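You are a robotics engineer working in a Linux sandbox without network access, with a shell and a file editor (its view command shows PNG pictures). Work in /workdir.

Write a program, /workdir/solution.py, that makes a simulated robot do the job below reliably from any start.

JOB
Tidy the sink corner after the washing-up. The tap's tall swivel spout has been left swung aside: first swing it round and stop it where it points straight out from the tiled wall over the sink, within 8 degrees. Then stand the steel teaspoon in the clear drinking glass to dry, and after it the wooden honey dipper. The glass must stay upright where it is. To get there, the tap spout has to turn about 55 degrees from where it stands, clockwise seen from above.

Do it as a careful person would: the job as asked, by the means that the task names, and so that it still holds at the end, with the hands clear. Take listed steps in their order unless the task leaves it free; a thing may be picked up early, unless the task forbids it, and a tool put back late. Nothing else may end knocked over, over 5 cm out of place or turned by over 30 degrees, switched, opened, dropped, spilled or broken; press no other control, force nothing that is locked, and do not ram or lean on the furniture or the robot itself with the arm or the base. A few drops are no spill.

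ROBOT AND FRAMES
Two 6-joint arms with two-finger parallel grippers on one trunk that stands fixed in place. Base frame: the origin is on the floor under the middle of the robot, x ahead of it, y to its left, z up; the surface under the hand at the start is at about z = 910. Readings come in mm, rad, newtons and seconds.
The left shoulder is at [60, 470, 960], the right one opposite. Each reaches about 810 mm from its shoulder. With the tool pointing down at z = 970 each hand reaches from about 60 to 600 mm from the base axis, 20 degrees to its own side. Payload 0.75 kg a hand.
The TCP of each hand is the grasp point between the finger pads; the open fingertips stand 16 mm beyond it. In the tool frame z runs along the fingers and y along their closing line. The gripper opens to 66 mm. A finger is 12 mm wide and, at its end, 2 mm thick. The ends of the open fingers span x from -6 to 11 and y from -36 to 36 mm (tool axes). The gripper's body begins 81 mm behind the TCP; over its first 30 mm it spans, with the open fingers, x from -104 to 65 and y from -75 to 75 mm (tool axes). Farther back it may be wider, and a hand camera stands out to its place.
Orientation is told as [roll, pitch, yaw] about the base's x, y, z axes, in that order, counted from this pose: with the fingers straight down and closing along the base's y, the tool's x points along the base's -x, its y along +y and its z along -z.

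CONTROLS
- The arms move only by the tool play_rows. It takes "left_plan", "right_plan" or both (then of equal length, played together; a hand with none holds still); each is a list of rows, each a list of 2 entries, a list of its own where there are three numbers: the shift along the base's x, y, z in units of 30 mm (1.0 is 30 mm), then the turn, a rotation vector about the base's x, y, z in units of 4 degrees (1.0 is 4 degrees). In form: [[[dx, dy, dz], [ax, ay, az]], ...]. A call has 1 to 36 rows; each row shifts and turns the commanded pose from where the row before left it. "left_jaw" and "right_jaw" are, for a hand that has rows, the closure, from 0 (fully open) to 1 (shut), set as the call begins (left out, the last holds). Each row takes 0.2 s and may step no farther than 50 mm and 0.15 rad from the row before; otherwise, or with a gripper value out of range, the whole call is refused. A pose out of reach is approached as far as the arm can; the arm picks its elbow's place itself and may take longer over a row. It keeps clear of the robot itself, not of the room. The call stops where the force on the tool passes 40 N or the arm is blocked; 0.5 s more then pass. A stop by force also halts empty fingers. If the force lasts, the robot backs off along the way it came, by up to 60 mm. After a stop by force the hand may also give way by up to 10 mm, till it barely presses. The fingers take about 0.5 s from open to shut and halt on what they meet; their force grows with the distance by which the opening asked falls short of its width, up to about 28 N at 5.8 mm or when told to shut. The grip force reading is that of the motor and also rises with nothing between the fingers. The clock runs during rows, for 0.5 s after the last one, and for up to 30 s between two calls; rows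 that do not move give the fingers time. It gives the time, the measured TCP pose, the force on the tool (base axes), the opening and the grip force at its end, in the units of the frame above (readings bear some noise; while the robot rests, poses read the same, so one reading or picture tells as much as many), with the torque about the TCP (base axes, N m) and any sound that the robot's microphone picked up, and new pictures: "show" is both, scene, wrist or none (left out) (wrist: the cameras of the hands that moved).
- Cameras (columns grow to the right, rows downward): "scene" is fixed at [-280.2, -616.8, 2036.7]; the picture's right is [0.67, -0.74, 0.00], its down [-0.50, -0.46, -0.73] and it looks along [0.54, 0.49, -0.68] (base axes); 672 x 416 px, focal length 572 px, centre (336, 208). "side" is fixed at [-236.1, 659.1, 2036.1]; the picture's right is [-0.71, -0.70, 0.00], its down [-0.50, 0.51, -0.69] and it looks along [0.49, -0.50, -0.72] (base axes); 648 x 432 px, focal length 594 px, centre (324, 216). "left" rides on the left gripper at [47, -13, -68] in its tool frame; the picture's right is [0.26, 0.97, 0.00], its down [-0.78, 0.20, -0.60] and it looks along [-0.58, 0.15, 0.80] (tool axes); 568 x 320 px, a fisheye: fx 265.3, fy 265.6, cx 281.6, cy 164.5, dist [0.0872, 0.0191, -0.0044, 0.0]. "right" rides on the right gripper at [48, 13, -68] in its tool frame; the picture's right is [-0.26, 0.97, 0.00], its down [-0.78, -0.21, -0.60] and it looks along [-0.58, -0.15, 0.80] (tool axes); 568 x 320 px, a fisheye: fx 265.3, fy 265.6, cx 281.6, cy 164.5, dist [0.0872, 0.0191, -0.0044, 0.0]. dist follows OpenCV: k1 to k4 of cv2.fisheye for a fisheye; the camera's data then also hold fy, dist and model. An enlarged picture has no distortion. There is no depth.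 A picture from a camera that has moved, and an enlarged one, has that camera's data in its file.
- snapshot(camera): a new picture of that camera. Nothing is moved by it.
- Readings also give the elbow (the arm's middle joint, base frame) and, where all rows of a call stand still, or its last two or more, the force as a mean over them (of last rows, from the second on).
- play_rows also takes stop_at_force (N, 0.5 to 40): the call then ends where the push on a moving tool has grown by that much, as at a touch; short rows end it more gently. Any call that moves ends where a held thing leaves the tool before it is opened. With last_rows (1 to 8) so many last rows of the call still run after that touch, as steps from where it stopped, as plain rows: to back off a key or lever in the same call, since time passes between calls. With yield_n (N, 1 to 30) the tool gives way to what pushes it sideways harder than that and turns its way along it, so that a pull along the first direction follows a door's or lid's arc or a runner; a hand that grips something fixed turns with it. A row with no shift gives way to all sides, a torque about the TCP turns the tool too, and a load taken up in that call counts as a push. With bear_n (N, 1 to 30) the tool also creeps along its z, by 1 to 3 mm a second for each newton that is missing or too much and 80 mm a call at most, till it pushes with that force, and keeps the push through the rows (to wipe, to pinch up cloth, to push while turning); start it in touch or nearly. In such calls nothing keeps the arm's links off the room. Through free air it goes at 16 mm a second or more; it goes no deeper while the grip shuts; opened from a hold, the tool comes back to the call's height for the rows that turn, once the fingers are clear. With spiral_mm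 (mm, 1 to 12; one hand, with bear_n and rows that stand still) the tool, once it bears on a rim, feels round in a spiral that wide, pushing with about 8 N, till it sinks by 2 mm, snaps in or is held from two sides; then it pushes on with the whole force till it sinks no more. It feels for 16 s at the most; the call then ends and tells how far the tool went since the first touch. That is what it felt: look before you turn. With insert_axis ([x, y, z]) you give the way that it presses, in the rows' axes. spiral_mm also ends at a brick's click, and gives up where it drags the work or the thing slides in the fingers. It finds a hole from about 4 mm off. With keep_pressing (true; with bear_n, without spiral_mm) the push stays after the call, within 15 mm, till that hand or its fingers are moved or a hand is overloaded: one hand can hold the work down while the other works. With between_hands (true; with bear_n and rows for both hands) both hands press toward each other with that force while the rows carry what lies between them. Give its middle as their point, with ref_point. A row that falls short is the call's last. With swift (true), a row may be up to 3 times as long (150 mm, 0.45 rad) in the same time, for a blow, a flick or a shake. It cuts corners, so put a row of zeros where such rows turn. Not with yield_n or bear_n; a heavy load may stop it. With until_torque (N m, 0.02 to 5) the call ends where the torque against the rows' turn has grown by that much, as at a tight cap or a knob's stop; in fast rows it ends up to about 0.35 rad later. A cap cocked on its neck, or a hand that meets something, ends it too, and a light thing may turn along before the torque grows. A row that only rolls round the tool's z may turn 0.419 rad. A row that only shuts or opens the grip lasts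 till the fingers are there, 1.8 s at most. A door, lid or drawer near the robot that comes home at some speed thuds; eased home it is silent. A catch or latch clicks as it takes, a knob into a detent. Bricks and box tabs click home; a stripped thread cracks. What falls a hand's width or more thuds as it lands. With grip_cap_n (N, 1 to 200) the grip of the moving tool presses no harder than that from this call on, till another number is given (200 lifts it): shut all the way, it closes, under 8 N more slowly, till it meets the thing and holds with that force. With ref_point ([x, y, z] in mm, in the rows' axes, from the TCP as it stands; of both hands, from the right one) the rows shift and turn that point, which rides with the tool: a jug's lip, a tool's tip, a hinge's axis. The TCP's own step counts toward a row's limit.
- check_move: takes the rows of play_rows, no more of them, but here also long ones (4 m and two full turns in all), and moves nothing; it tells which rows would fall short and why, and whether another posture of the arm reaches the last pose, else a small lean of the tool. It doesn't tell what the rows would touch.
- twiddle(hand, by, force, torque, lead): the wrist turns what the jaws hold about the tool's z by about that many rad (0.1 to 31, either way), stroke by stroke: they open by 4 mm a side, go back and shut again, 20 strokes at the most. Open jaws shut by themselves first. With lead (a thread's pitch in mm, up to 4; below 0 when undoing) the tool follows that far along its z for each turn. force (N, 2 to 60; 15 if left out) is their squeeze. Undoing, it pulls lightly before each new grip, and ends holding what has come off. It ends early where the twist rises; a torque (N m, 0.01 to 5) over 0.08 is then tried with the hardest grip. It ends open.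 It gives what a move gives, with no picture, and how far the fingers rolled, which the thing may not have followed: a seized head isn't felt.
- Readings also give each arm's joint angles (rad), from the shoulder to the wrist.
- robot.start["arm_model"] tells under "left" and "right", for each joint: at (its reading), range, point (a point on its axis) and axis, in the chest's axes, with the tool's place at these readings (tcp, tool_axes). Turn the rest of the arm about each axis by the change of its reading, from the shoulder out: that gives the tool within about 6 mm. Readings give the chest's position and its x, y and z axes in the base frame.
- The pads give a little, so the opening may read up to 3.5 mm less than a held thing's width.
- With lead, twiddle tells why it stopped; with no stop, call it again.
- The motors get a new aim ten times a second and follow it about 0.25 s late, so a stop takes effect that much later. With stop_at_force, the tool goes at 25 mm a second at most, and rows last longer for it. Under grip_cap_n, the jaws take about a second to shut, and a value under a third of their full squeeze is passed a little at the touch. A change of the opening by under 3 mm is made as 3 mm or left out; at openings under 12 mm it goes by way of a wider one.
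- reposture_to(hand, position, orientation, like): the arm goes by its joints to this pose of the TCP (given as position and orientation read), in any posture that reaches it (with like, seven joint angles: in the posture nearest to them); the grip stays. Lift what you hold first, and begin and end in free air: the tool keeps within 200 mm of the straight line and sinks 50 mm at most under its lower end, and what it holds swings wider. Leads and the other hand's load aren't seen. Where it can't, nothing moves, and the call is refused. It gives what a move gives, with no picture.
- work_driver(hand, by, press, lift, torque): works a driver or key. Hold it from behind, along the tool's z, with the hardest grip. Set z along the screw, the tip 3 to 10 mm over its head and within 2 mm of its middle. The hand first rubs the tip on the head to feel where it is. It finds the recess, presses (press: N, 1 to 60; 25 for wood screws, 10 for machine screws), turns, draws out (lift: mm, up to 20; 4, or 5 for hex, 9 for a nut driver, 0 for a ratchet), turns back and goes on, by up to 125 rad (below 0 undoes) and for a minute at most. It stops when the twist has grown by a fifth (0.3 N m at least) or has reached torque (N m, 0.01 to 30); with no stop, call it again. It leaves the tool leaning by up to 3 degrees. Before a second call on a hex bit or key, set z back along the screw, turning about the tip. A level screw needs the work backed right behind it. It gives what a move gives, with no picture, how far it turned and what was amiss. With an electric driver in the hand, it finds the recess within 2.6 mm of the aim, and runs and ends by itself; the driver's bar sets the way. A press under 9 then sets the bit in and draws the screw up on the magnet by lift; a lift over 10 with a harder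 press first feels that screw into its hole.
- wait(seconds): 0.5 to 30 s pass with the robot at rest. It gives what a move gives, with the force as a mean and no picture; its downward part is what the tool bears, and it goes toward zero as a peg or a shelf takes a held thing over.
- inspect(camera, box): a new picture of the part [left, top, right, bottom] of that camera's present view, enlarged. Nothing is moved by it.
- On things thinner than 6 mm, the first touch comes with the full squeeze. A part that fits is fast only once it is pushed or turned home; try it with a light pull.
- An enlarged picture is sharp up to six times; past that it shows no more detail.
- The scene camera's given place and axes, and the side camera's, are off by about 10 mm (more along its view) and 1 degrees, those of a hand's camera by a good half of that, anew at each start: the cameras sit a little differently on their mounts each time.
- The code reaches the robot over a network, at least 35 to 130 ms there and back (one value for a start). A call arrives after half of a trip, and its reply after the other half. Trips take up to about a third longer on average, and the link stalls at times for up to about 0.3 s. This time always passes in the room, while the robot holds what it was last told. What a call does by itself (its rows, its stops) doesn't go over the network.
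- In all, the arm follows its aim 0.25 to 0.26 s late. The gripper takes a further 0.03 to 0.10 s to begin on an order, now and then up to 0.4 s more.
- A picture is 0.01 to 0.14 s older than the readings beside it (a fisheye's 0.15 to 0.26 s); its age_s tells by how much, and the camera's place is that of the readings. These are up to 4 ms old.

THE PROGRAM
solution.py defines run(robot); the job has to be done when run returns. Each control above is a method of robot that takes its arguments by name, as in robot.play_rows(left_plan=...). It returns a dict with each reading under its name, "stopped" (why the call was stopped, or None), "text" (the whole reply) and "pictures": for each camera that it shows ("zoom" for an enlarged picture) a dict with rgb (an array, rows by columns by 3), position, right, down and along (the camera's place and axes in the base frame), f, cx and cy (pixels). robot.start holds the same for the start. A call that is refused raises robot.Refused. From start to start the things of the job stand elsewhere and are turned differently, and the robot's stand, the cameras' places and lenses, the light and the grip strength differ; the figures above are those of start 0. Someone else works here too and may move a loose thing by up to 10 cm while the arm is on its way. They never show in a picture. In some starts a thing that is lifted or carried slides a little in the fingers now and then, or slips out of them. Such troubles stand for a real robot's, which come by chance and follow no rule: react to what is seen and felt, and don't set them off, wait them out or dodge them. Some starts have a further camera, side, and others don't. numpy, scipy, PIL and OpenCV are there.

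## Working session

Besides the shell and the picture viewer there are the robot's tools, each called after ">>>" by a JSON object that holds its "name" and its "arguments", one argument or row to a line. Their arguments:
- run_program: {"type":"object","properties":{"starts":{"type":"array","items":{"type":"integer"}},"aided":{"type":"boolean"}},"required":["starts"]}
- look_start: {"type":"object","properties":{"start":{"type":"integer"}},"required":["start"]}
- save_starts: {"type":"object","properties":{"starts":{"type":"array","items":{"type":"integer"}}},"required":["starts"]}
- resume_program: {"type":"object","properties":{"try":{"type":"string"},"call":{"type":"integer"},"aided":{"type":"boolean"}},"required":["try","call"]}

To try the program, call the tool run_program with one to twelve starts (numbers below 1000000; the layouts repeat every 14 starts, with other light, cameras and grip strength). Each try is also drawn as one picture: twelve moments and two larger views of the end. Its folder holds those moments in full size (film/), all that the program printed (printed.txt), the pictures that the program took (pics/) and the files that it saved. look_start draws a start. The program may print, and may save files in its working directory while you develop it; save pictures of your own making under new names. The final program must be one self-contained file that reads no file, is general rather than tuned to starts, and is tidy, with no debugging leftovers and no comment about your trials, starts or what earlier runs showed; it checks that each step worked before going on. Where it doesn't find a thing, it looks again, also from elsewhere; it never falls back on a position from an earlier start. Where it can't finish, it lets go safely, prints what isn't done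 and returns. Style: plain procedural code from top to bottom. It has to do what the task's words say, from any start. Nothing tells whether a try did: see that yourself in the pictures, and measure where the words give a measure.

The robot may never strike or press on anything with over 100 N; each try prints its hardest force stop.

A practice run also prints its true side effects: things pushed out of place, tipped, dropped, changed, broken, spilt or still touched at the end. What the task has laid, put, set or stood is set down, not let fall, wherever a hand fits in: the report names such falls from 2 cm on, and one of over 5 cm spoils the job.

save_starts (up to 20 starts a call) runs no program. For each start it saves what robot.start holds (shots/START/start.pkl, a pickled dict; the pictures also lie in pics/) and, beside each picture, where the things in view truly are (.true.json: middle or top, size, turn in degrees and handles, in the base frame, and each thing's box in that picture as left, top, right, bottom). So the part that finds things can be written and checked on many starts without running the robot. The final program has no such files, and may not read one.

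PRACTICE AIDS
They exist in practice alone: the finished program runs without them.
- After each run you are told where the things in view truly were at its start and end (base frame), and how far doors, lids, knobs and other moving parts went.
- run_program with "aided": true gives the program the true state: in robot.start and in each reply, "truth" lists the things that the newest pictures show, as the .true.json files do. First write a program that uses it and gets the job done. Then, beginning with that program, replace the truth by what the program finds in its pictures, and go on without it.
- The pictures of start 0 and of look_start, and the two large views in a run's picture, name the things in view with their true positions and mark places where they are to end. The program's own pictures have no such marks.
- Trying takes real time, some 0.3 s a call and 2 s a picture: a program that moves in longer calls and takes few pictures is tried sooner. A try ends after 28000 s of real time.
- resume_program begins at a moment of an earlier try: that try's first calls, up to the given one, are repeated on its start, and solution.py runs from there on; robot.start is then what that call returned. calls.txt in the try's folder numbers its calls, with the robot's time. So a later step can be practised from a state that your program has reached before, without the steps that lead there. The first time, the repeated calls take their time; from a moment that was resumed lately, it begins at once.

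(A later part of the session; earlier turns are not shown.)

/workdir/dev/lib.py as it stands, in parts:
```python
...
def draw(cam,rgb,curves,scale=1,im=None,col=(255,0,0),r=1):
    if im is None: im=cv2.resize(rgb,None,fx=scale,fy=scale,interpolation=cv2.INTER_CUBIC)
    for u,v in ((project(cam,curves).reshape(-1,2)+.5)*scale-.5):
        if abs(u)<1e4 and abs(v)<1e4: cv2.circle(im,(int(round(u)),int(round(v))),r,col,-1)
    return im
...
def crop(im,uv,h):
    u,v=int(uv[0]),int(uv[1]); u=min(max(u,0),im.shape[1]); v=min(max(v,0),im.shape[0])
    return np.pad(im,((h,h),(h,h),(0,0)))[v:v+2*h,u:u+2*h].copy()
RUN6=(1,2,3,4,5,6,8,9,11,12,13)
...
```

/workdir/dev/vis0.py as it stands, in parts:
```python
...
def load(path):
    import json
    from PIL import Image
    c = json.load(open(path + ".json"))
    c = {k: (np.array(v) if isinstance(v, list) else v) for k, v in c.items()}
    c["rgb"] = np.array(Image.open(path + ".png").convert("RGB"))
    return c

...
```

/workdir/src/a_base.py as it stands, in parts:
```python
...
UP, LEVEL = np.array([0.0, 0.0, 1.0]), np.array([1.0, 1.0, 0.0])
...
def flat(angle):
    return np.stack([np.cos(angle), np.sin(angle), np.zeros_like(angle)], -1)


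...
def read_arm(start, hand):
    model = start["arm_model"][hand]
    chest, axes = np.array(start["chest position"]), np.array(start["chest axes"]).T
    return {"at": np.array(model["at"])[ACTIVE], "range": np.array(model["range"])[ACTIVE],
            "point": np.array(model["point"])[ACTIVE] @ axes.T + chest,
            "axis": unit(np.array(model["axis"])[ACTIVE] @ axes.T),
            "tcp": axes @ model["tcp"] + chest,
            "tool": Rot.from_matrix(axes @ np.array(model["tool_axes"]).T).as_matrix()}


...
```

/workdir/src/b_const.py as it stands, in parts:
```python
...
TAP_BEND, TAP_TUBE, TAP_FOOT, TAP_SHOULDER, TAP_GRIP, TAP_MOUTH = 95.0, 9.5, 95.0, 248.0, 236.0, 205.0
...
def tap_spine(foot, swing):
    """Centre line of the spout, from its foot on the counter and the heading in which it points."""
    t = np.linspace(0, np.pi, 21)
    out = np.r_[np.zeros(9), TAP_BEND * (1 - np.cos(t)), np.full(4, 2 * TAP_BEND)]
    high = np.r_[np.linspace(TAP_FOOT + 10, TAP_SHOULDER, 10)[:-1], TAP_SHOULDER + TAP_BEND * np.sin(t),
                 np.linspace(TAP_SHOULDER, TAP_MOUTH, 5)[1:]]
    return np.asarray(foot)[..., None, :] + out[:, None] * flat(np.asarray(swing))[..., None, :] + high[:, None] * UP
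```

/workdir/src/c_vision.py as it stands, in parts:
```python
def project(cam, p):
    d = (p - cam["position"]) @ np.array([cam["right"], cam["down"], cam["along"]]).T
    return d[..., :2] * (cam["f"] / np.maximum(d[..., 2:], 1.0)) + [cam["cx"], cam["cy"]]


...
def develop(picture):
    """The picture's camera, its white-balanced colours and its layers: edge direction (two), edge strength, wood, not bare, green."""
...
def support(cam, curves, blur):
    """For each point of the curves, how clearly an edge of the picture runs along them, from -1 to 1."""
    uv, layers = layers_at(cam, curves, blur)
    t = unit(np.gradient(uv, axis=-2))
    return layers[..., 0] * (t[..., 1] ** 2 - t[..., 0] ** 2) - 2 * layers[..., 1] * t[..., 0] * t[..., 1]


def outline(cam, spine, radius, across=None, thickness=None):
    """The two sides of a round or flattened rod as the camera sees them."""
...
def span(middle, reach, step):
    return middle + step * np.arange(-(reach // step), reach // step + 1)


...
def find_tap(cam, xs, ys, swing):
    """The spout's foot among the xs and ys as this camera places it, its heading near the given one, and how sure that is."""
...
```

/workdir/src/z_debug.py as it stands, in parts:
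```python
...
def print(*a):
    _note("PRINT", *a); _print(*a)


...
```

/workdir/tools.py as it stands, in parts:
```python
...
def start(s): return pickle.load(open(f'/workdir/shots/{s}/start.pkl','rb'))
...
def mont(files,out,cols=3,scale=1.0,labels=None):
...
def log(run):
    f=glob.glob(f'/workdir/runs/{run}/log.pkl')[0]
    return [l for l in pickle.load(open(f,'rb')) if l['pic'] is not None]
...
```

View /workdir/pics/m.png

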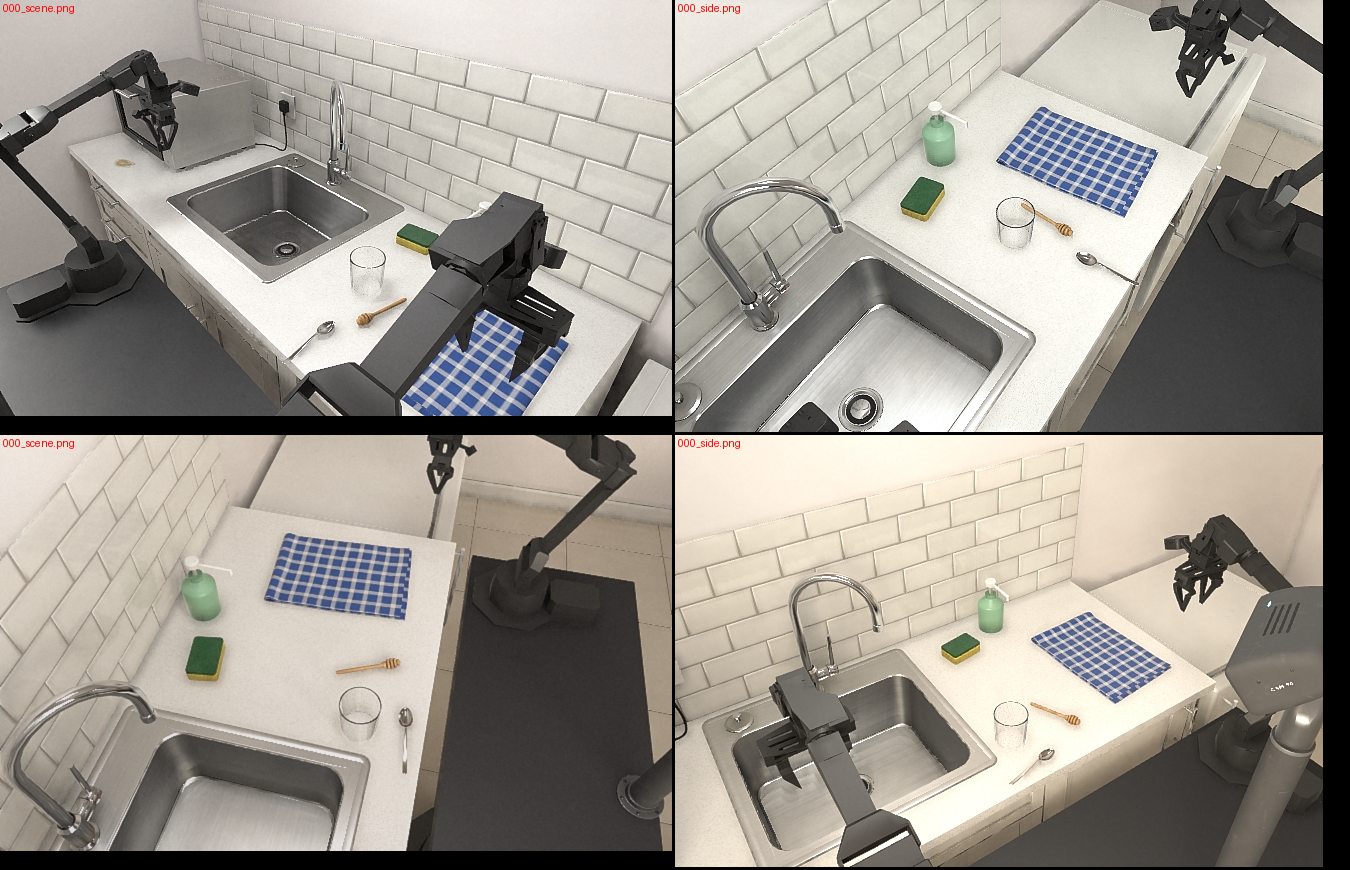

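```bash
cd /workdir; cat dev/t_tap6.py; cat dev/t_tap5.py | head -50; ls runs; cat runs/009_start7/notes.txt | cut -c1-300 | sed -n 10,200p
```

```text
exec(open('/workdir/dev/lib.py').read())
import sys
TAP_SHOULDER=250.;TAP_TUBE=9.;TAP_MOUTH=205.
ims=[];lab=[]
def fit(c,xs,ys,zs,sw,steps,blur=2.5):
    return search(lambda r,b:tap_match(c,r[:,:3],r[:,3],b),lattice(xs,ys,zs,sw),steps,blur,keep=3)
for s in RUN6:
    L={l['tag']:l for l in tools.log(f'006_start{s}')}
    T=L['tap_scene0']['T']; piv=np.array(T['tap spout']['pivot']); now=L['eye_before']['T']['tap spout']['now']
    c0=develop(L['tap_scene0']['pic']); c1=develop(L['tap_scene']['pic'])
    f0,s0,v0=find_tap(c0,span(piv[0],70,5),span(piv[1],70,5),[np.radians(235)])
    r0,v=fit(c0,span(f0[0],20,4),span(f0[1],20,4),span(910,24,4),[np.radians(235)],[3,3,3,1e-4])
    r0f,v=fit(c0,span(f0[0],20,4),span(f0[1],20,4),span(910,24,4),[np.radians(235)],[3,3,3,0.04])
    out=[]
    for f in (f0,r0[:3],r0f[:3]):
        s2,v2=search(lambda r,b:tap_match(c1,np.tile(f,(len(r),1)),r[:,0],b),lattice(span(np.pi,1.2,0.03)),[0.03],2)
        out.append(np.degrees(s2[0])-180-now)
    print(s,'sw0',round(np.degrees(s0)-235,1),round(np.degrees(r0f[3])-235,1),'z',round(r0[2]-910),'err',np.array(out),round(v2,2))
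    if s in (5,11,12):
        ims.append(draw(c0,L['tap_scene0']['pic']['rgb'],outline(c0,tap_spine(r0[:3],r0[3]),TAP_TUBE)))
        ims.append(draw(c1,L['tap_scene']['pic']['rgb'],outline(c1,tap_spine(r0[:3],np.radians(180+now)),TAP_TUBE)))
tools.mont(ims,'pics/m.png',2,0.9)
exec(open('/workdir/dev/lib.py').read())
from scipy.optimize import minimize
data=[]
for s in RUN6:
    L={l['tag']:l for l in tools.log(f'006_start{s}')}
    T=L['tap_scene0']['T']; piv=np.array(T['tap spout']['pivot']); now=L['eye_before']['T']['tap spout']['now']
    C=[develop(L[t]['pic']) for t in('tap_scene0','tap_scene')]; sw=np.radians([235,180+now])
    f0,s0,v0=find_tap(C[0],span(piv[0],70,5),span(piv[1],70,5),[np.radians(235)])
    data.append((s,C,sw,f0,L))
def spine(rows,swing,b,sh,m):
    t=np.linspace(0,np.pi,21)
    out=np.r_[np.zeros(9),b*(1-np.cos(t)),2*b*np.ones(4)]
    high=np.r_[np.linspace(105,sh,10)[:-1],sh+b*np.sin(t),np.linspace(sh,m,5)[1:]]
    return np.c_[rows[:,:2],910+rows[:,2]][:,None]+out[...,None]*flat(swing)+high[...,None]*UP
def total(b,sh,r,free):
    vs=[]
    for s,C,sw,f0,L in data:
        def score(rows,blur): return sum(support(c,outline(c,spine(rows,w,b,sh,sh-40),r),blur).mean((1,2)) for c,w in zip(C,sw))/2
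        row,v=search(score,lattice(span(f0[0],16,4),span(f0[1],16,4),span(0,24,4) if free else [0]),[3,3,3 if free else 1e-3],2.5,keep=2)
        vs.append((v,row[2]))
    return np.array(vs)
for b in (92,95,98):
  for r in (8.5,9.5,10.5):
    v=total(b,245,r,True); print(b,r,v[:,0].mean().round(3),v[:,1].round())
003_start1
004_start1
005_start0
006_start1
006_start11
006_start12
006_start13
006_start2
006_start3
006_start4
006_start5
006_start6
006_start8
006_start9
007_start14
007_start15
007_start16
007_start18
007_start19
007_start21
007_start22
007_start24
008_start0
008_start1
009_start1
009_start10
009_start2
009_start7
   26 #22 SPOUT -1.50 true 0.40
   27 #25 SPOUT 0.30 true 1.80
   31 #27 led 0.30 facing 0.39
   36 #31 SPOUT 0.47 true 1.80
   36 #41   glass scene [ 4.9 -4.8] 0.77
   36 #41   glass side [0.5 4.8] 0.79
   36 #41   lying tea scene  err [ 3.4 -2.8] 2 sure 0.63
   36 #41   lying tea side  err [ 4.  -0.1] 0 sure 0.58
   36 #41   lying hon scene  err [ 4.5 -2.7] -0 sure 0.82
   36 #41   lying hon side  err [2.1 0.5] 0 sure 0.62
   36 #41 PLAN teaspoon right cost 0.68 tilt 20.00 side -1.00 stub 42.00 roll 0.00 lay None
   54 #43   lying tea right  err [ 12.3 -16.9] 2 sure 0.77
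   60 #50   lying tea right close err [  4.5 -14.2] 2 sure 0.71
   63 #54   lying tea right close err [  8.1 -16.1] 2 sure 0.72
   68 #59   fine [ 0.1 -0.8 -1.5]
   75 #69   touch [ 0.7  0.  -4. ] [14.1, 4.5, 19.0]
   77 #70   shut 1.90 32.70
   77 #70 PRINT Trying again: the fingers missed the teaspoon
   90 #86   glass scene [ 3.1 -0.4] 0.80
   90 #86   glass side [ 1.9 -1.9] 0.81
   90 #86   lying tea scene  err [ 3.9 -4.7] -1 sure 0.57
   90 #86   lying tea side  err [ 4.8 -0.6] -2 sure 0.51
   90 #86   lying hon scene  err [ 4.9 -4.4] -1 sure 0.83
   90 #86   lying hon side  err [12.8  3. ] 1 sure 0.64
   90 #86 PLAN teaspoon right cost 0.67 tilt 20.00 side -1.00 stub 42.00 roll 0.00 lay None
  109 #89   lying tea right  err [ 13.5 -18.2] -0 sure 0.61
  115 #96   lying tea right close err [ 10.4 -18. ] -0 sure 0.65
  120 #102   fine [-1.  -0.1  1.1]
  129 #114   touch [ 0.9 -0.6 -3.6] [11.5, 3.5, 19.7]
  131 #115   shut 1.70 33.60
  131 #115 PRINT Trying again: the fingers missed the teaspoon
  144 #131   glass scene [ 2.9 -4.4] 0.78
  144 #131   glass side [ 2.4 -1.4] 0.81
  144 #131   lying tea scene  err [ 0.5 -2.2] -2 sure 0.57
  144 #131   lying tea side  err [ 4.2 -1.4] -3 sure 0.55
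  144 #131   lying hon scene  err [ 3.3 -2.4] -0 sure 0.82
  144 #131   lying hon side  err [0.5 0.7] 1 sure 0.64
  144 #131 PLAN teaspoon right cost 0.66 tilt 20.00 side -1.00 stub 42.00 roll 0.00 lay None
  162 #134   lying tea right  err [ 13.7 -19.6] -0 sure 0.64
  169 #141   lying tea right close err [ 10.8 -19.9] 3 sure 0.62
  172 #144   fine [-0.9  0.4 -0. ]
  179 #153   touch [ 0.5 -0.2 -3.6] [12.4, 5.6, 19.0]
  180 #154   shut 8.20 33.10
  197 #167   held ['scene 0.68', 'side 0.25', 'left 0.83'] sure [41. 61.] d [  3.5 -17.3 -29.9] stub 40.50 turn 2 tip [ -5.3 -16.6 121.3] mid [  7.5 -13.  190. ] true [ 11.  -7. 194.] tilt 80 yaw -166.0 z [1033.0, 1174.0] glass [414.0, -29.0]
  197 #167 SPOT [-8. -2.  0.] pitch 31 short [0.3] room [14.2]
  206 #171   sink 12  [ 1.2  2.2 -7.5] [8.8, 14.7, 6.9]
  206 #171   fine [-0.3  0.6  0. ]
  206 #178   held ['scene 0.68', 'side 0.35', 'left 0.81'] sure [42. 52.] d [0.  1.6 1.6] stub 38.76 turn 1 tip [ -8.   -1.9 102. ] mid [  5.2   4.4 170.5] true [  9.   9. 173.] tilt 78 yaw -162.0 z [1013.0, 1153.0] glass [414.0, -29.0]
  221 #195   sink 5  [ 0.5 -0.5  0.1] [1.0, 2.8, 6.4]
  221 #202   held ['scene 0.70', 'side 0.42', 'left 0.80'] sure [30. 49.] d [5.5 1.2 5.9] stub 34.41 turn 1 tip [-2.9  1.  36.8] mid [ 10.    5.5 105.5] true [ 13.   7. 107.] tilt 80 yaw -170.0 z [947.0, 1088.0] glass [414.0, -29.0]
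  230 #211   sink 4 blocked [0.  0.9 1.3] [2.1, 7.3, 8.7]
  230 #218   held ['scene 0.56', 'side 0.23', 'left 0.83'] sure [27. 50.] d [ 0.8 -0.5  4.5] stub 34.86 turn 0 tip [-3.7  0.7 13.1] mid [ 8.5  4.9 81.9] true [11.  6. 80.] tilt 80 yaw -169.0 z [920.0, 1060.0] glass [414.0, -29.0]
  246 #230 STOOD ['scene 0.73', 'side 0.80', 'left 0.83'] [46. 37. 28.] hd -172 mid [13.9  1.2 68.4] true [13.  4. 67.] tilt 54 yaw -169.0 z [917.0, 1038.0] glass [414.0, -29.0]
  258 #243   glass scene [ 2.7 -2.5] 0.74
  258 #243   glass side [ 2.6 -1.2] 0.77
  258 #243   lying hon scene  err [ 3.9 -2.8] -1 sure 0.82
  258 #243   lying hon side  err [-12.   -2.2] 1 sure 0.73
  258 #243 PLAN honey dipper right cost 6.38 tilt -20.05 side 1.00 stub 72.00 roll 0.00 lay (array([ 432.6, -196. ,  910. ]), np.float64(2.748893571891069))
  273 #246   lying hon right  err [15.4 15. ] 1 sure 0.83
  278 #252   lying hon right close err [ 8.6 14.1] 1 sure 0.88
  284 #258   fine [-0.8  0.8  1.5]
  292 #269   touch [-0.4  0.5  3.5] [15.8, 9.1, 11.3]
  294 #270   shut 6.30 33.70
  309 #284   touch [1.1 1.4 4.8] [3.9, 8.5, 18.6]
  313 #287 LAID
  318 #300   glass scene [ 1.6 -1.9] 0.74
  318 #300   glass side [ 3. -1.] 0.77
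  318 #300   lying hon scene  err [ 4.6 -2.1] -1 sure 0.84
  318 #300   lying hon side  err [ 5.1 -5. ] 2 sure 0.82
  318 #300 PLAN honey dipper right cost 0.99 tilt 20.00 side 1.00 stub 24.00 roll 0.00 lay None
  333 #303   lying hon right  err [9.6 5.8] -0 sure 0.86
  337 #307   lying hon right close err [5.5 5.2] 0 sure 0.93
  343 #313   fine [-1.  -0.7 -2.2]
  353 #327   touch [ 0.7 -0.1 -6. ] [12.9, 4.3, 19.8]
  355 #328   shut 7.30 32.80
  371 #340   held ['scene 0.67', 'side 0.27', 'left 0.79'] sure [71. 45.] d [ -3.  -15.8 -19.5] stub 27.18 turn 4 tip [ 11.9 -34.6 135.9] mid [ 20.  -28.2 205.3] true [ 21. -21. 210.] tilt 84 yaw 174.0 z [1049.0, 1191.0] glass [414.0, -29.0]
  371 #340 STOOD [] [40. 32.] hd -163 mid [13.9 -3.4 66.7] true [13.  4. 67.] tilt 54 yaw -169.0 z [917.0, 1038.0] glass [414.0, -29.0]
  371 #340 SPOT [ 0. 12.  0.] pitch 26 short [0.] room [4.4]
  381 #344   sink 12  [ 1.   2.3 -3.3] [7.4, 17.0, 6.5]
  381 #344   fine [-0.7  0.6  0. ]
  381 #351   held ['scene 0.64', 'side 0.51', 'left 0.75'] sure [62. 53. 58.] d [ 7.   2.8 10.9] stub 22.65 turn 6 tip [  0.9  27.  112.2] mid [ 12.8  27.7 181.4] true [ 10.  28. 180.] tilt 83 yaw -173.0 z [1018.0, 1161.0] glass [414.0, -29.0]
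  385 #353   fine [ 0.7 -0.4  0. ]
  385 #360   held ['scene 0.62', 'side 0.44', 'left 0.75'] sure [65. 67.] d [ 3.4 -5.5  1. ] stub 19.32 turn 1 tip [  4.    9.8 110.2] mid [ 15.6   8.5 179.4] true [ 12.  13. 180.] tilt 84 yaw 174.0 z [1019.0, 1161.0] glass [414.0, -29.0]
  392 #366   fine [-0.7 -0.8  0.5]
  392 #373   held ['scene 0.63', 'side 0.47', 'left 0.77'] sure [66. 69.] d [-1.1 -3.4 -2.8] stub 19.68 turn 3 tip [ -2.5  14.4 108.7] mid [  9.6   9.3 177.6] true [  7.  14. 180.] tilt 84 yaw 175.0 z [1019.0, 1161.0] glass [414.0, -29.0]
  395 #374   fine [-0.1  0.8 -1. ]
  395 #381   held ['scene 0.63', 'side 0.43', 'left 0.80'] sure [61. 68.] d [-2.6  1.9 -0.4] stub 21.57 turn 1 tip [ -0.6  13.4 108.7] mid [ 10.4   8.9 177.8] true [  9.  12. 179.] tilt 84 yaw 177.0 z [1018.0, 1160.0] glass [414.0, -29.0]
  410 #397   sink 5  [ 0.4 -0.1 -0.9] [0.3, 3.3, 6.6]
  410 #404   held ['scene 0.57', 'side 0.49', 'left 0.76'] sure [50. 41. 80.] d [ 1.8 -6.9 -2.4] stub 27.57 turn 4 tip [ 3.6 13.6 38.5] mid [ 14.4   3.6 107.1] true [ 12.   9. 105.] tilt 84 yaw 171.0 z [945.0, 1086.0] glass [414.0, -29.0]
  419 #413   sink 4 blocked [0.2 1.1 6.3] [4.9, 9.5, 12.0]
  419 #420   held ['scene 0.51', 'side 0.47', 'left 0.77'] sure [53. 74.] d [2.8 1.9 0.1] stub 32.67 turn 3 tip [ 3.1 17.8 19.5] mid [15.4  6.  87.6] true [11.  8. 81.] tilt 83 yaw 171.0 z [920.0, 1062.0] glass [414.0, -29.0]
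  433 #432 STOOD ['scene 0.74', 'side 0.75', 'left 0.76'] [64. 28. 81.] hd 179 mid [25.2  4.5 76.4] true [23.  6. 78.] tilt 73 yaw 171.0 z [918.0, 1059.0] glass [414.0, -29.0]
  444 #434 PRINT Done.
  444 #434 END real 848 s true [13. -4. 67.] tilt 54 yaw -177.0 z [917.0, 1038.0] glass [414.0, -29.0] | true [23.  6. 78.] tilt 73 yaw 171.0 z [918.0, 1059.0] glass [414.0, -29.0]
```

```bash
cd /workdir; cat > dev/t_body.py <<'E'
exec(open('/workdir/dev/lib.py').read())
import json
from PIL import Image
def pic(f):
    d=json.load(open(f+'.json')); d['rgb']=np.array(Image.open(f+'.png').convert('RGB')); return d
ims=[]
for f,sw in (('runs/009_start10/pics/035_zoom',180-5.7),('runs/009_start10/pics/005_zoom',235),('runs/009_start1/pics/008_zoom',235),('runs/009_start2/pics/005_zoom',235),('runs/009_start7/pics/005_zoom',235),('runs/008_start0/pics/005_zoom',235)):
    try: c=develop(pic(f))
    except Exception as e: print(e); continue
    foot,h,v=find_tap(c,span(778,70,5),span(345,100,5),np.radians(sw)); print(f,foot,np.degrees(h),v)
    im=draw(c,c['rgb'],outline(c,tap_spine(foot,h),TAP_TUBE),scale=4)
    for z,r in ((0,28),(8,28),(8,22),(85,22),(92,14)):
        draw(c,None,foot+z*UP+r*flat(np.linspace(0,6.28,24)),scale=4,im=im,col=(0,200,255))
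    ims.append(crop(im,project(c,foot+50*UP)*4,260))
tools.mont(ims,'pics/m.png',3,1)
E
python dev/t_body.py
```

```text
runs/009_start10/pics/035_zoom [827.75 375.54 918.09] 173.56661402223259 0.6836616892435463
runs/009_start10/pics/005_zoom [848.96 397.62 900.08] 233.3957181736337 0.6084333422084276
runs/009_start1/pics/008_zoom [777.62 348.18 911.  ] 235.64171273054654 0.7810922761815637
runs/009_start2/pics/005_zoom [782.52 330.56 912.48] 234.12910415140112 0.7269686464797557
runs/009_start7/pics/005_zoom [784.77 335.64 913.44] 235.0 0.7070191754266146
runs/008_start0/pics/005_zoom [789.88 326.12 912.89] 235.50420285971515 0.5437637392033976
```

View /workdir/pics/m.png

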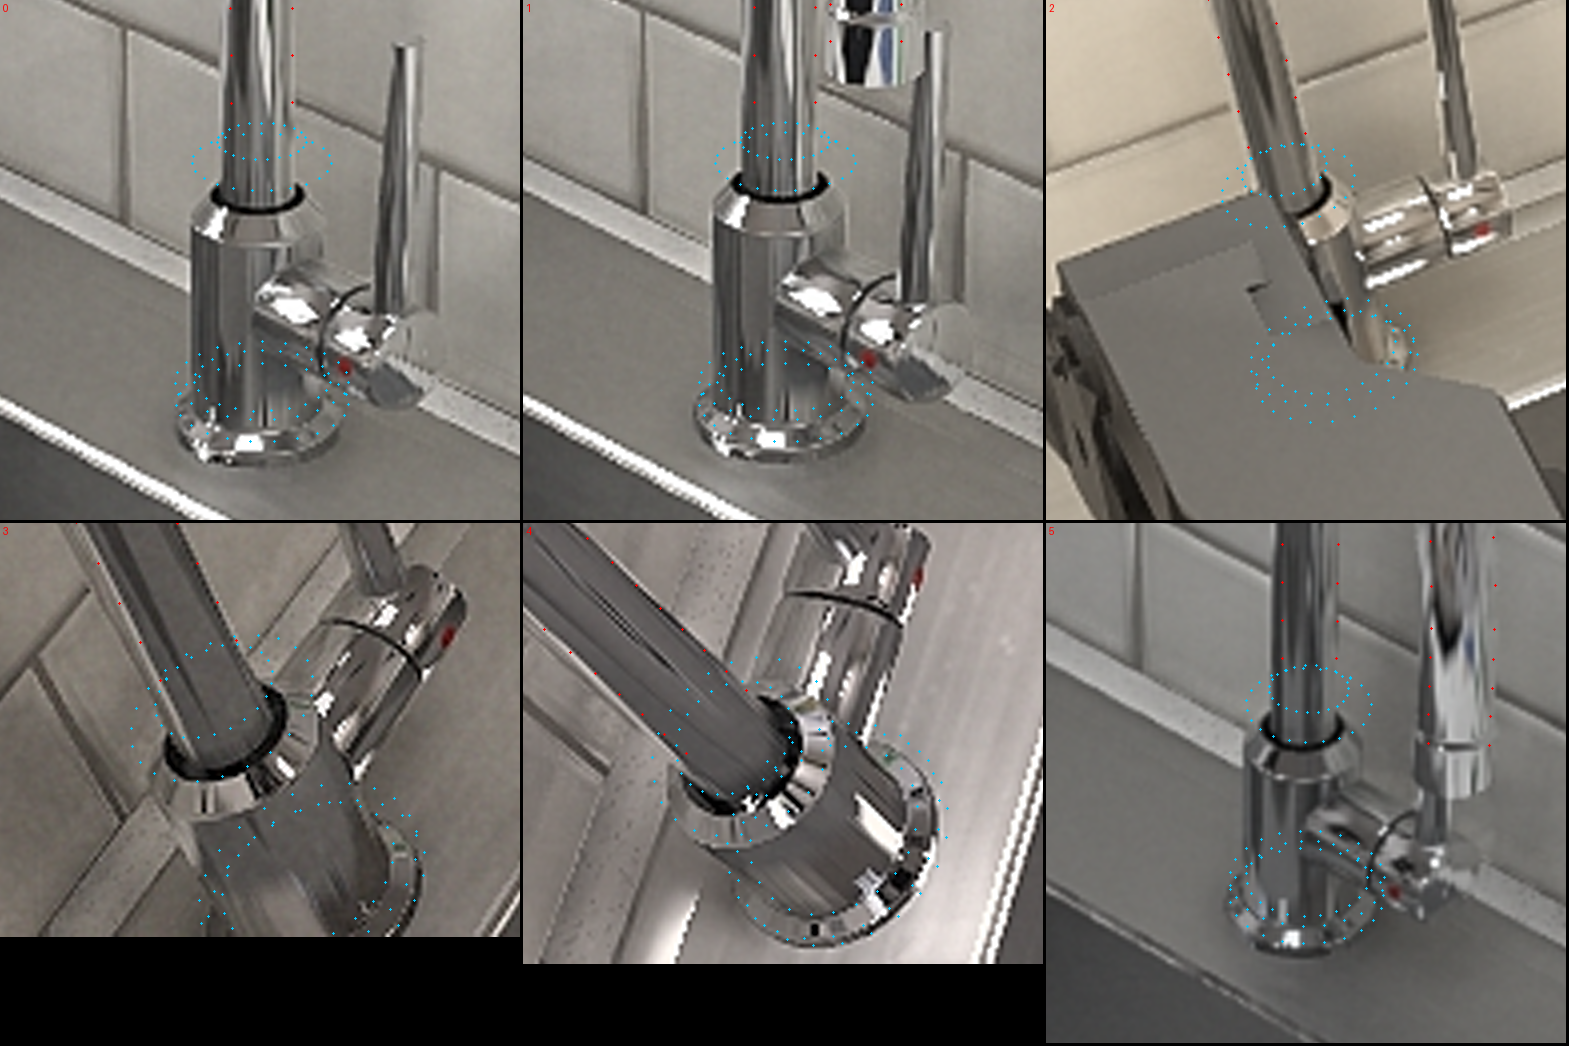

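```bash
cd /workdir; cp solution.py /tmp/keep_solution.py; cat > solution.py <<'E'
import numpy as np
def run(robot):
    print(robot.start["right_width"], robot.start["right_grip_force"])
    robot.inspect(camera="right", box=[124,0,444,320])
    r = robot.play_rows(right_plan=[[[0,0,0.4],[0,0,0]]]*5)
    print(r["right_width"], r["right_grip_force"])
    robot.inspect(camera="right", box=[124,0,444,320])
    r = robot.play_rows(left_plan=[[[0,0,0],[0,0,0]]]*5, left_jaw=1.0, grip_cap_n=200)
    print("empty", r["left_width"], r["left_grip_force"])
    print([t for t in r.get("truth",[]) if t["name"]=="teaspoon"])
    r = robot.snapshot(camera="scene")
    print([t for t in r.get("truth",[]) if t["name"]=="teaspoon"])
E
sed -n 66,72p runs/009_start7/calls.txt; head -3 runs/009_start7/calls.txt
```

```text
66 73.0 s play_rows
67 73.8 s play_rows
68 74.6 s play_rows
69 75.3 s play_rows
70 76.9 s play_rows
71 78.3 s play_rows
72 80.0 s play_rows
1 0.1 s inspect
2 0.2 s inspect
3 0.8 s inspect
```

>>> {"name": "resume_program", "arguments": {
  "try": "009_start7",
  "call": 70,
  "aided": true
}}

```text
start 7: the program ran to its end; ended at 81 s after 5 calls; force stops 0; side effects: teaspoon is still touched; picture: runs/010_start7/film.png
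truly, at the start (base frame, mm): tap spout middle [733.0, 281.0, 1182.0], turned to 55.0 degrees (shut 0.0, open 60.0); teaspoon middle [402.0, -160.0, 917.0], turned 145.0 degrees; tumbler middle [414.0, -29.0, 956.0], turned -38.0 degrees; honey dipper middle [593.0, -228.0, 922.0], turned -174.0 degrees; tea towel middle [488.0, -373.0, 913.0], its own corners [[313.0, -271.0, 911.0], [316.0, -276.0, 913.0], [322.0, -274.0, 914.0], [327.0, -274.0, 916.0]], 27% lying open; mini oven temperature dial middle [411.0, 784.0, 1102.0], turned to 0.0 degrees (shut 0.0, open 270.0); mini oven timer dial middle [411.0, 784.0, 1004.0], turned to 0.0 degrees (shut 0.0, open 270.0)
truly, at the end (base frame, mm): tap spout middle [700.0, 342.0, 1182.0], turned to 1.8 degrees (shut 0.0, open 60.0); teaspoon middle [394.0, -165.0, 959.0], turned 149.0 degrees; tumbler middle [414.0, -29.0, 956.0], turned -38.0 degrees; honey dipper middle [593.0, -228.0, 922.0], turned -174.0 degrees; tea towel middle [488.0, -373.0, 913.0], its own corners [[313.0, -271.0, 911.0], [316.0, -276.0, 913.0], [322.0, -274.0, 914.0], [327.0, -274.0, 916.0]], 27% lying open; sponge middle [708.0, -55.0, 926.0]; washing-up liquid pump middle [753.0, -195.0, 1059.0], slid to -0.0 (shut 0.0, open 13.0); washing-up liquid bottle middle [768.0, -195.0, 968.0], turned -90.0 degrees; mini oven temperature dial middle [411.0, 784.0, 1102.0], turned to 0.0 degrees (shut 0.0, open 270.0); mini oven timer dial middle [411.0, 784.0, 1004.0], turned to 0.0 degrees (shut 0.0, open 270.0)
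truly, parts that move: tap spout turns from 0 (shut) to 60 (open) degrees: 55 at the start, -0.1 to 55 on the way, 1.8 at the end; mini oven temperature dial turns from 0 (shut) to 270 (open) degrees: 0 at the start, 0 to 0 on the way, 0 at the end; mini oven timer dial turns from 0 (shut) to 270 (open) degrees: 0 at the start, 0 to 0 on the way, 0 at the end; tap lever turns from 0 (shut) to 40 (open) degrees: 0 at the start, 0 to 0 on the way, 0 at the end; washing-up liquid pump slides from 0 (shut) to 13 (open) mm: -0 at the start, -0 to -0 on the way, -0 at the end
1.9 32.8
1.9 33.1
empty 0.0 25.3
[{'name': 'teaspoon', 'centre': [394.0, -165.0, 959.0], 'size': [140.0, 29.0, 14.0], 'yaw': 149.0, 'tilt': 93, 'foot_top_z': [937.0, 981.0], 'handles': [[411.0, -175.0, 957.0]]}]
[{'name': 'teaspoon', 'centre': [394.0, -165.0, 959.0], 'size': [140.0, 29.0, 14.0], 'yaw': 149.0, 'tilt': 93, 'foot_top_z': [937.0, 981.0], 'handles': [[411.0, -175.0, 957.0]]}]
```

```bash
cd /workdir; cp /tmp/keep_solution.py solution.py; cat > dev/t_body2.py <<'E'
exec(open('/workdir/dev/lib.py').read())
import json
from PIL import Image
def pic(f):
    d=json.load(open(f+'.json')); d['rgb']=np.array(Image.open(f+'.png').convert('RGB')); return d
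data=[]
for s in RUN6:
    L={l['tag']:l for l in tools.log(f'006_start{s}')}
    T=L['tap_scene0']['T']; piv=np.array(T['tap spout']['pivot']); now=L['eye_before']['T']['tap spout']['now']
    for t,sw in (('tap_scene0',235),('tap_scene',180+now)):
        c=develop(L[t]['pic']); foot,h,v=find_tap(c,span(piv[0],90,5),span(piv[1],90,5),np.radians(sw))
        data.append((c,foot,h)); print(s,t,foot-piv*LEVEL-910*UP,round(v,2))
def arc(c,foot,z,r,half=1.2):
    d=c['position']-foot; a=np.arctan2(d[1],d[0])+np.linspace(-half,half,9)
    return foot+z*UP+r*flat(a)
print('collar'); 
for z in range(66,94,2): print(z,[round(float(np.mean([support(c,arc(c,f,z,r),0.8).mean() for c,f,h in data])),2) for r in (11,13,15,17,19,21)])
print('flange'); 
for z in range(-12,14,2): print(z,[round(float(np.mean([support(c,arc(c,f,z,r),0.8).mean() for c,f,h in data])),2) for r in (20,22,24,26,28,30)])
print('body',[(r,round(float(np.mean([support(c,outline(c,f+np.linspace(20,60,4)[:,None]*UP,r),0.8).mean() for c,f,h in data])),2)) for r in range(14,26)])
E
python dev/t_body2.py
```

```text
1 tap_scene0 [20.16  4.64 -4.11] 0.7
1 tap_scene [21.56  4.37  0.3 ] 0.55
2 tap_scene0 [  1.69 -12.05   3.6 ] 0.71
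2 tap_scene [ 15.61 -21.85  -5.89] 0.61
3 tap_scene0 [14.43  1.47 -2.05] 0.74
3 tap_scene [27.94 -3.2  -8.18] 0.57
4 tap_scene0 [ 3.28  7.64 -8.08] 0.72
4 tap_scene [-5.75 13.92 -0.24] 0.6
5 tap_scene0 [-1.87 -3.31 14.49] 0.67
5 tap_scene [-1.82 -5.45 12.08] 0.62
6 tap_scene0 [2.29 4.72 8.55] 0.73
6 tap_scene [3.5  2.02 3.22] 0.67
8 tap_scene0 [  4.65 -20.19   5.05] 0.71
8 tap_scene [ 11.58 -26.02  -4.55] 0.61
9 tap_scene0 [  4.73 -17.45  -3.54] 0.72
9 tap_scene [  1.16 -16.46 -14.95] 0.59
11 tap_scene0 [ -7.68 -28.55 -23.1 ] 0.73
11 tap_scene [-12.88 -24.19 -17.05] 0.68
12 tap_scene0 [  5.69 -12.55  -5.5 ] 0.76
12 tap_scene [  1.18 -11.62  -9.84] 0.59
13 tap_scene0 [ 6.04  0.86 -5.56] 0.79
13 tap_scene [-7.05  0.11 -4.14] 0.62
collar
66 [-0.03, -0.11, -0.09, 0.01, 0.09, 0.09]
68 [0.07, -0.07, -0.11, -0.05, 0.04, 0.08]
70 [0.18, 0.03, -0.08, -0.07, -0.0, 0.05]
72 [0.24, 0.13, -0.0, -0.08, -0.04, 0.01]
74 [0.31, 0.19, 0.07, -0.03, -0.06, -0.0]
76 [0.34, 0.27, 0.11, 0.03, -0.01, -0.02]
78 [0.3, 0.31, 0.18, 0.05, 0.05, 0.01]
80 [0.27, 0.28, 0.23, 0.09, 0.05, 0.05]
82 [0.22, 0.24, 0.21, 0.11, 0.03, 0.05]
84 [0.18, 0.2, 0.19, 0.09, 0.0, 0.03]
86 [0.13, 0.16, 0.16, 0.09, -0.01, 0.01]
88 [0.09, 0.12, 0.13, 0.09, 0.01, -0.03]
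90 [0.06, 0.07, 0.1, 0.08, 0.02, -0.03]
92 [0.03, 0.04, 0.05, 0.04, 0.02, -0.03]
flange
-12 [0.19, 0.21, 0.25, 0.24, 0.2, 0.13]
-10 [0.19, 0.2, 0.24, 0.25, 0.23, 0.17]
-8 [0.18, 0.2, 0.24, 0.24, 0.24, 0.21]
-6 [0.17, 0.18, 0.21, 0.25, 0.22, 0.23]
-4 [0.15, 0.15, 0.17, 0.25, 0.23, 0.21]
-2 [0.14, 0.15, 0.15, 0.21, 0.24, 0.2]
0 [0.1, 0.14, 0.14, 0.17, 0.23, 0.22]
2 [0.06, 0.08, 0.13, 0.17, 0.2, 0.2]
4 [0.06, 0.04, 0.09, 0.16, 0.2, 0.19]
6 [0.05, 0.03, 0.05, 0.12, 0.18, 0.2]
8 [0.04, 0.05, 0.01, 0.08, 0.13, 0.18]
10 [0.03, 0.07, 0.0, 0.04, 0.1, 0.14]
12 [0.03, 0.08, 0.02, 0.01, 0.1, 0.12]
body [(14, 0.1), (15, 0.11), (16, 0.09), (17, 0.1), (18, 0.15), (19, 0.19), (20, 0.19), (21, 0.14), (22, 0.08), (23, 0.01), (24, -0.07), (25, -0.13)]
```

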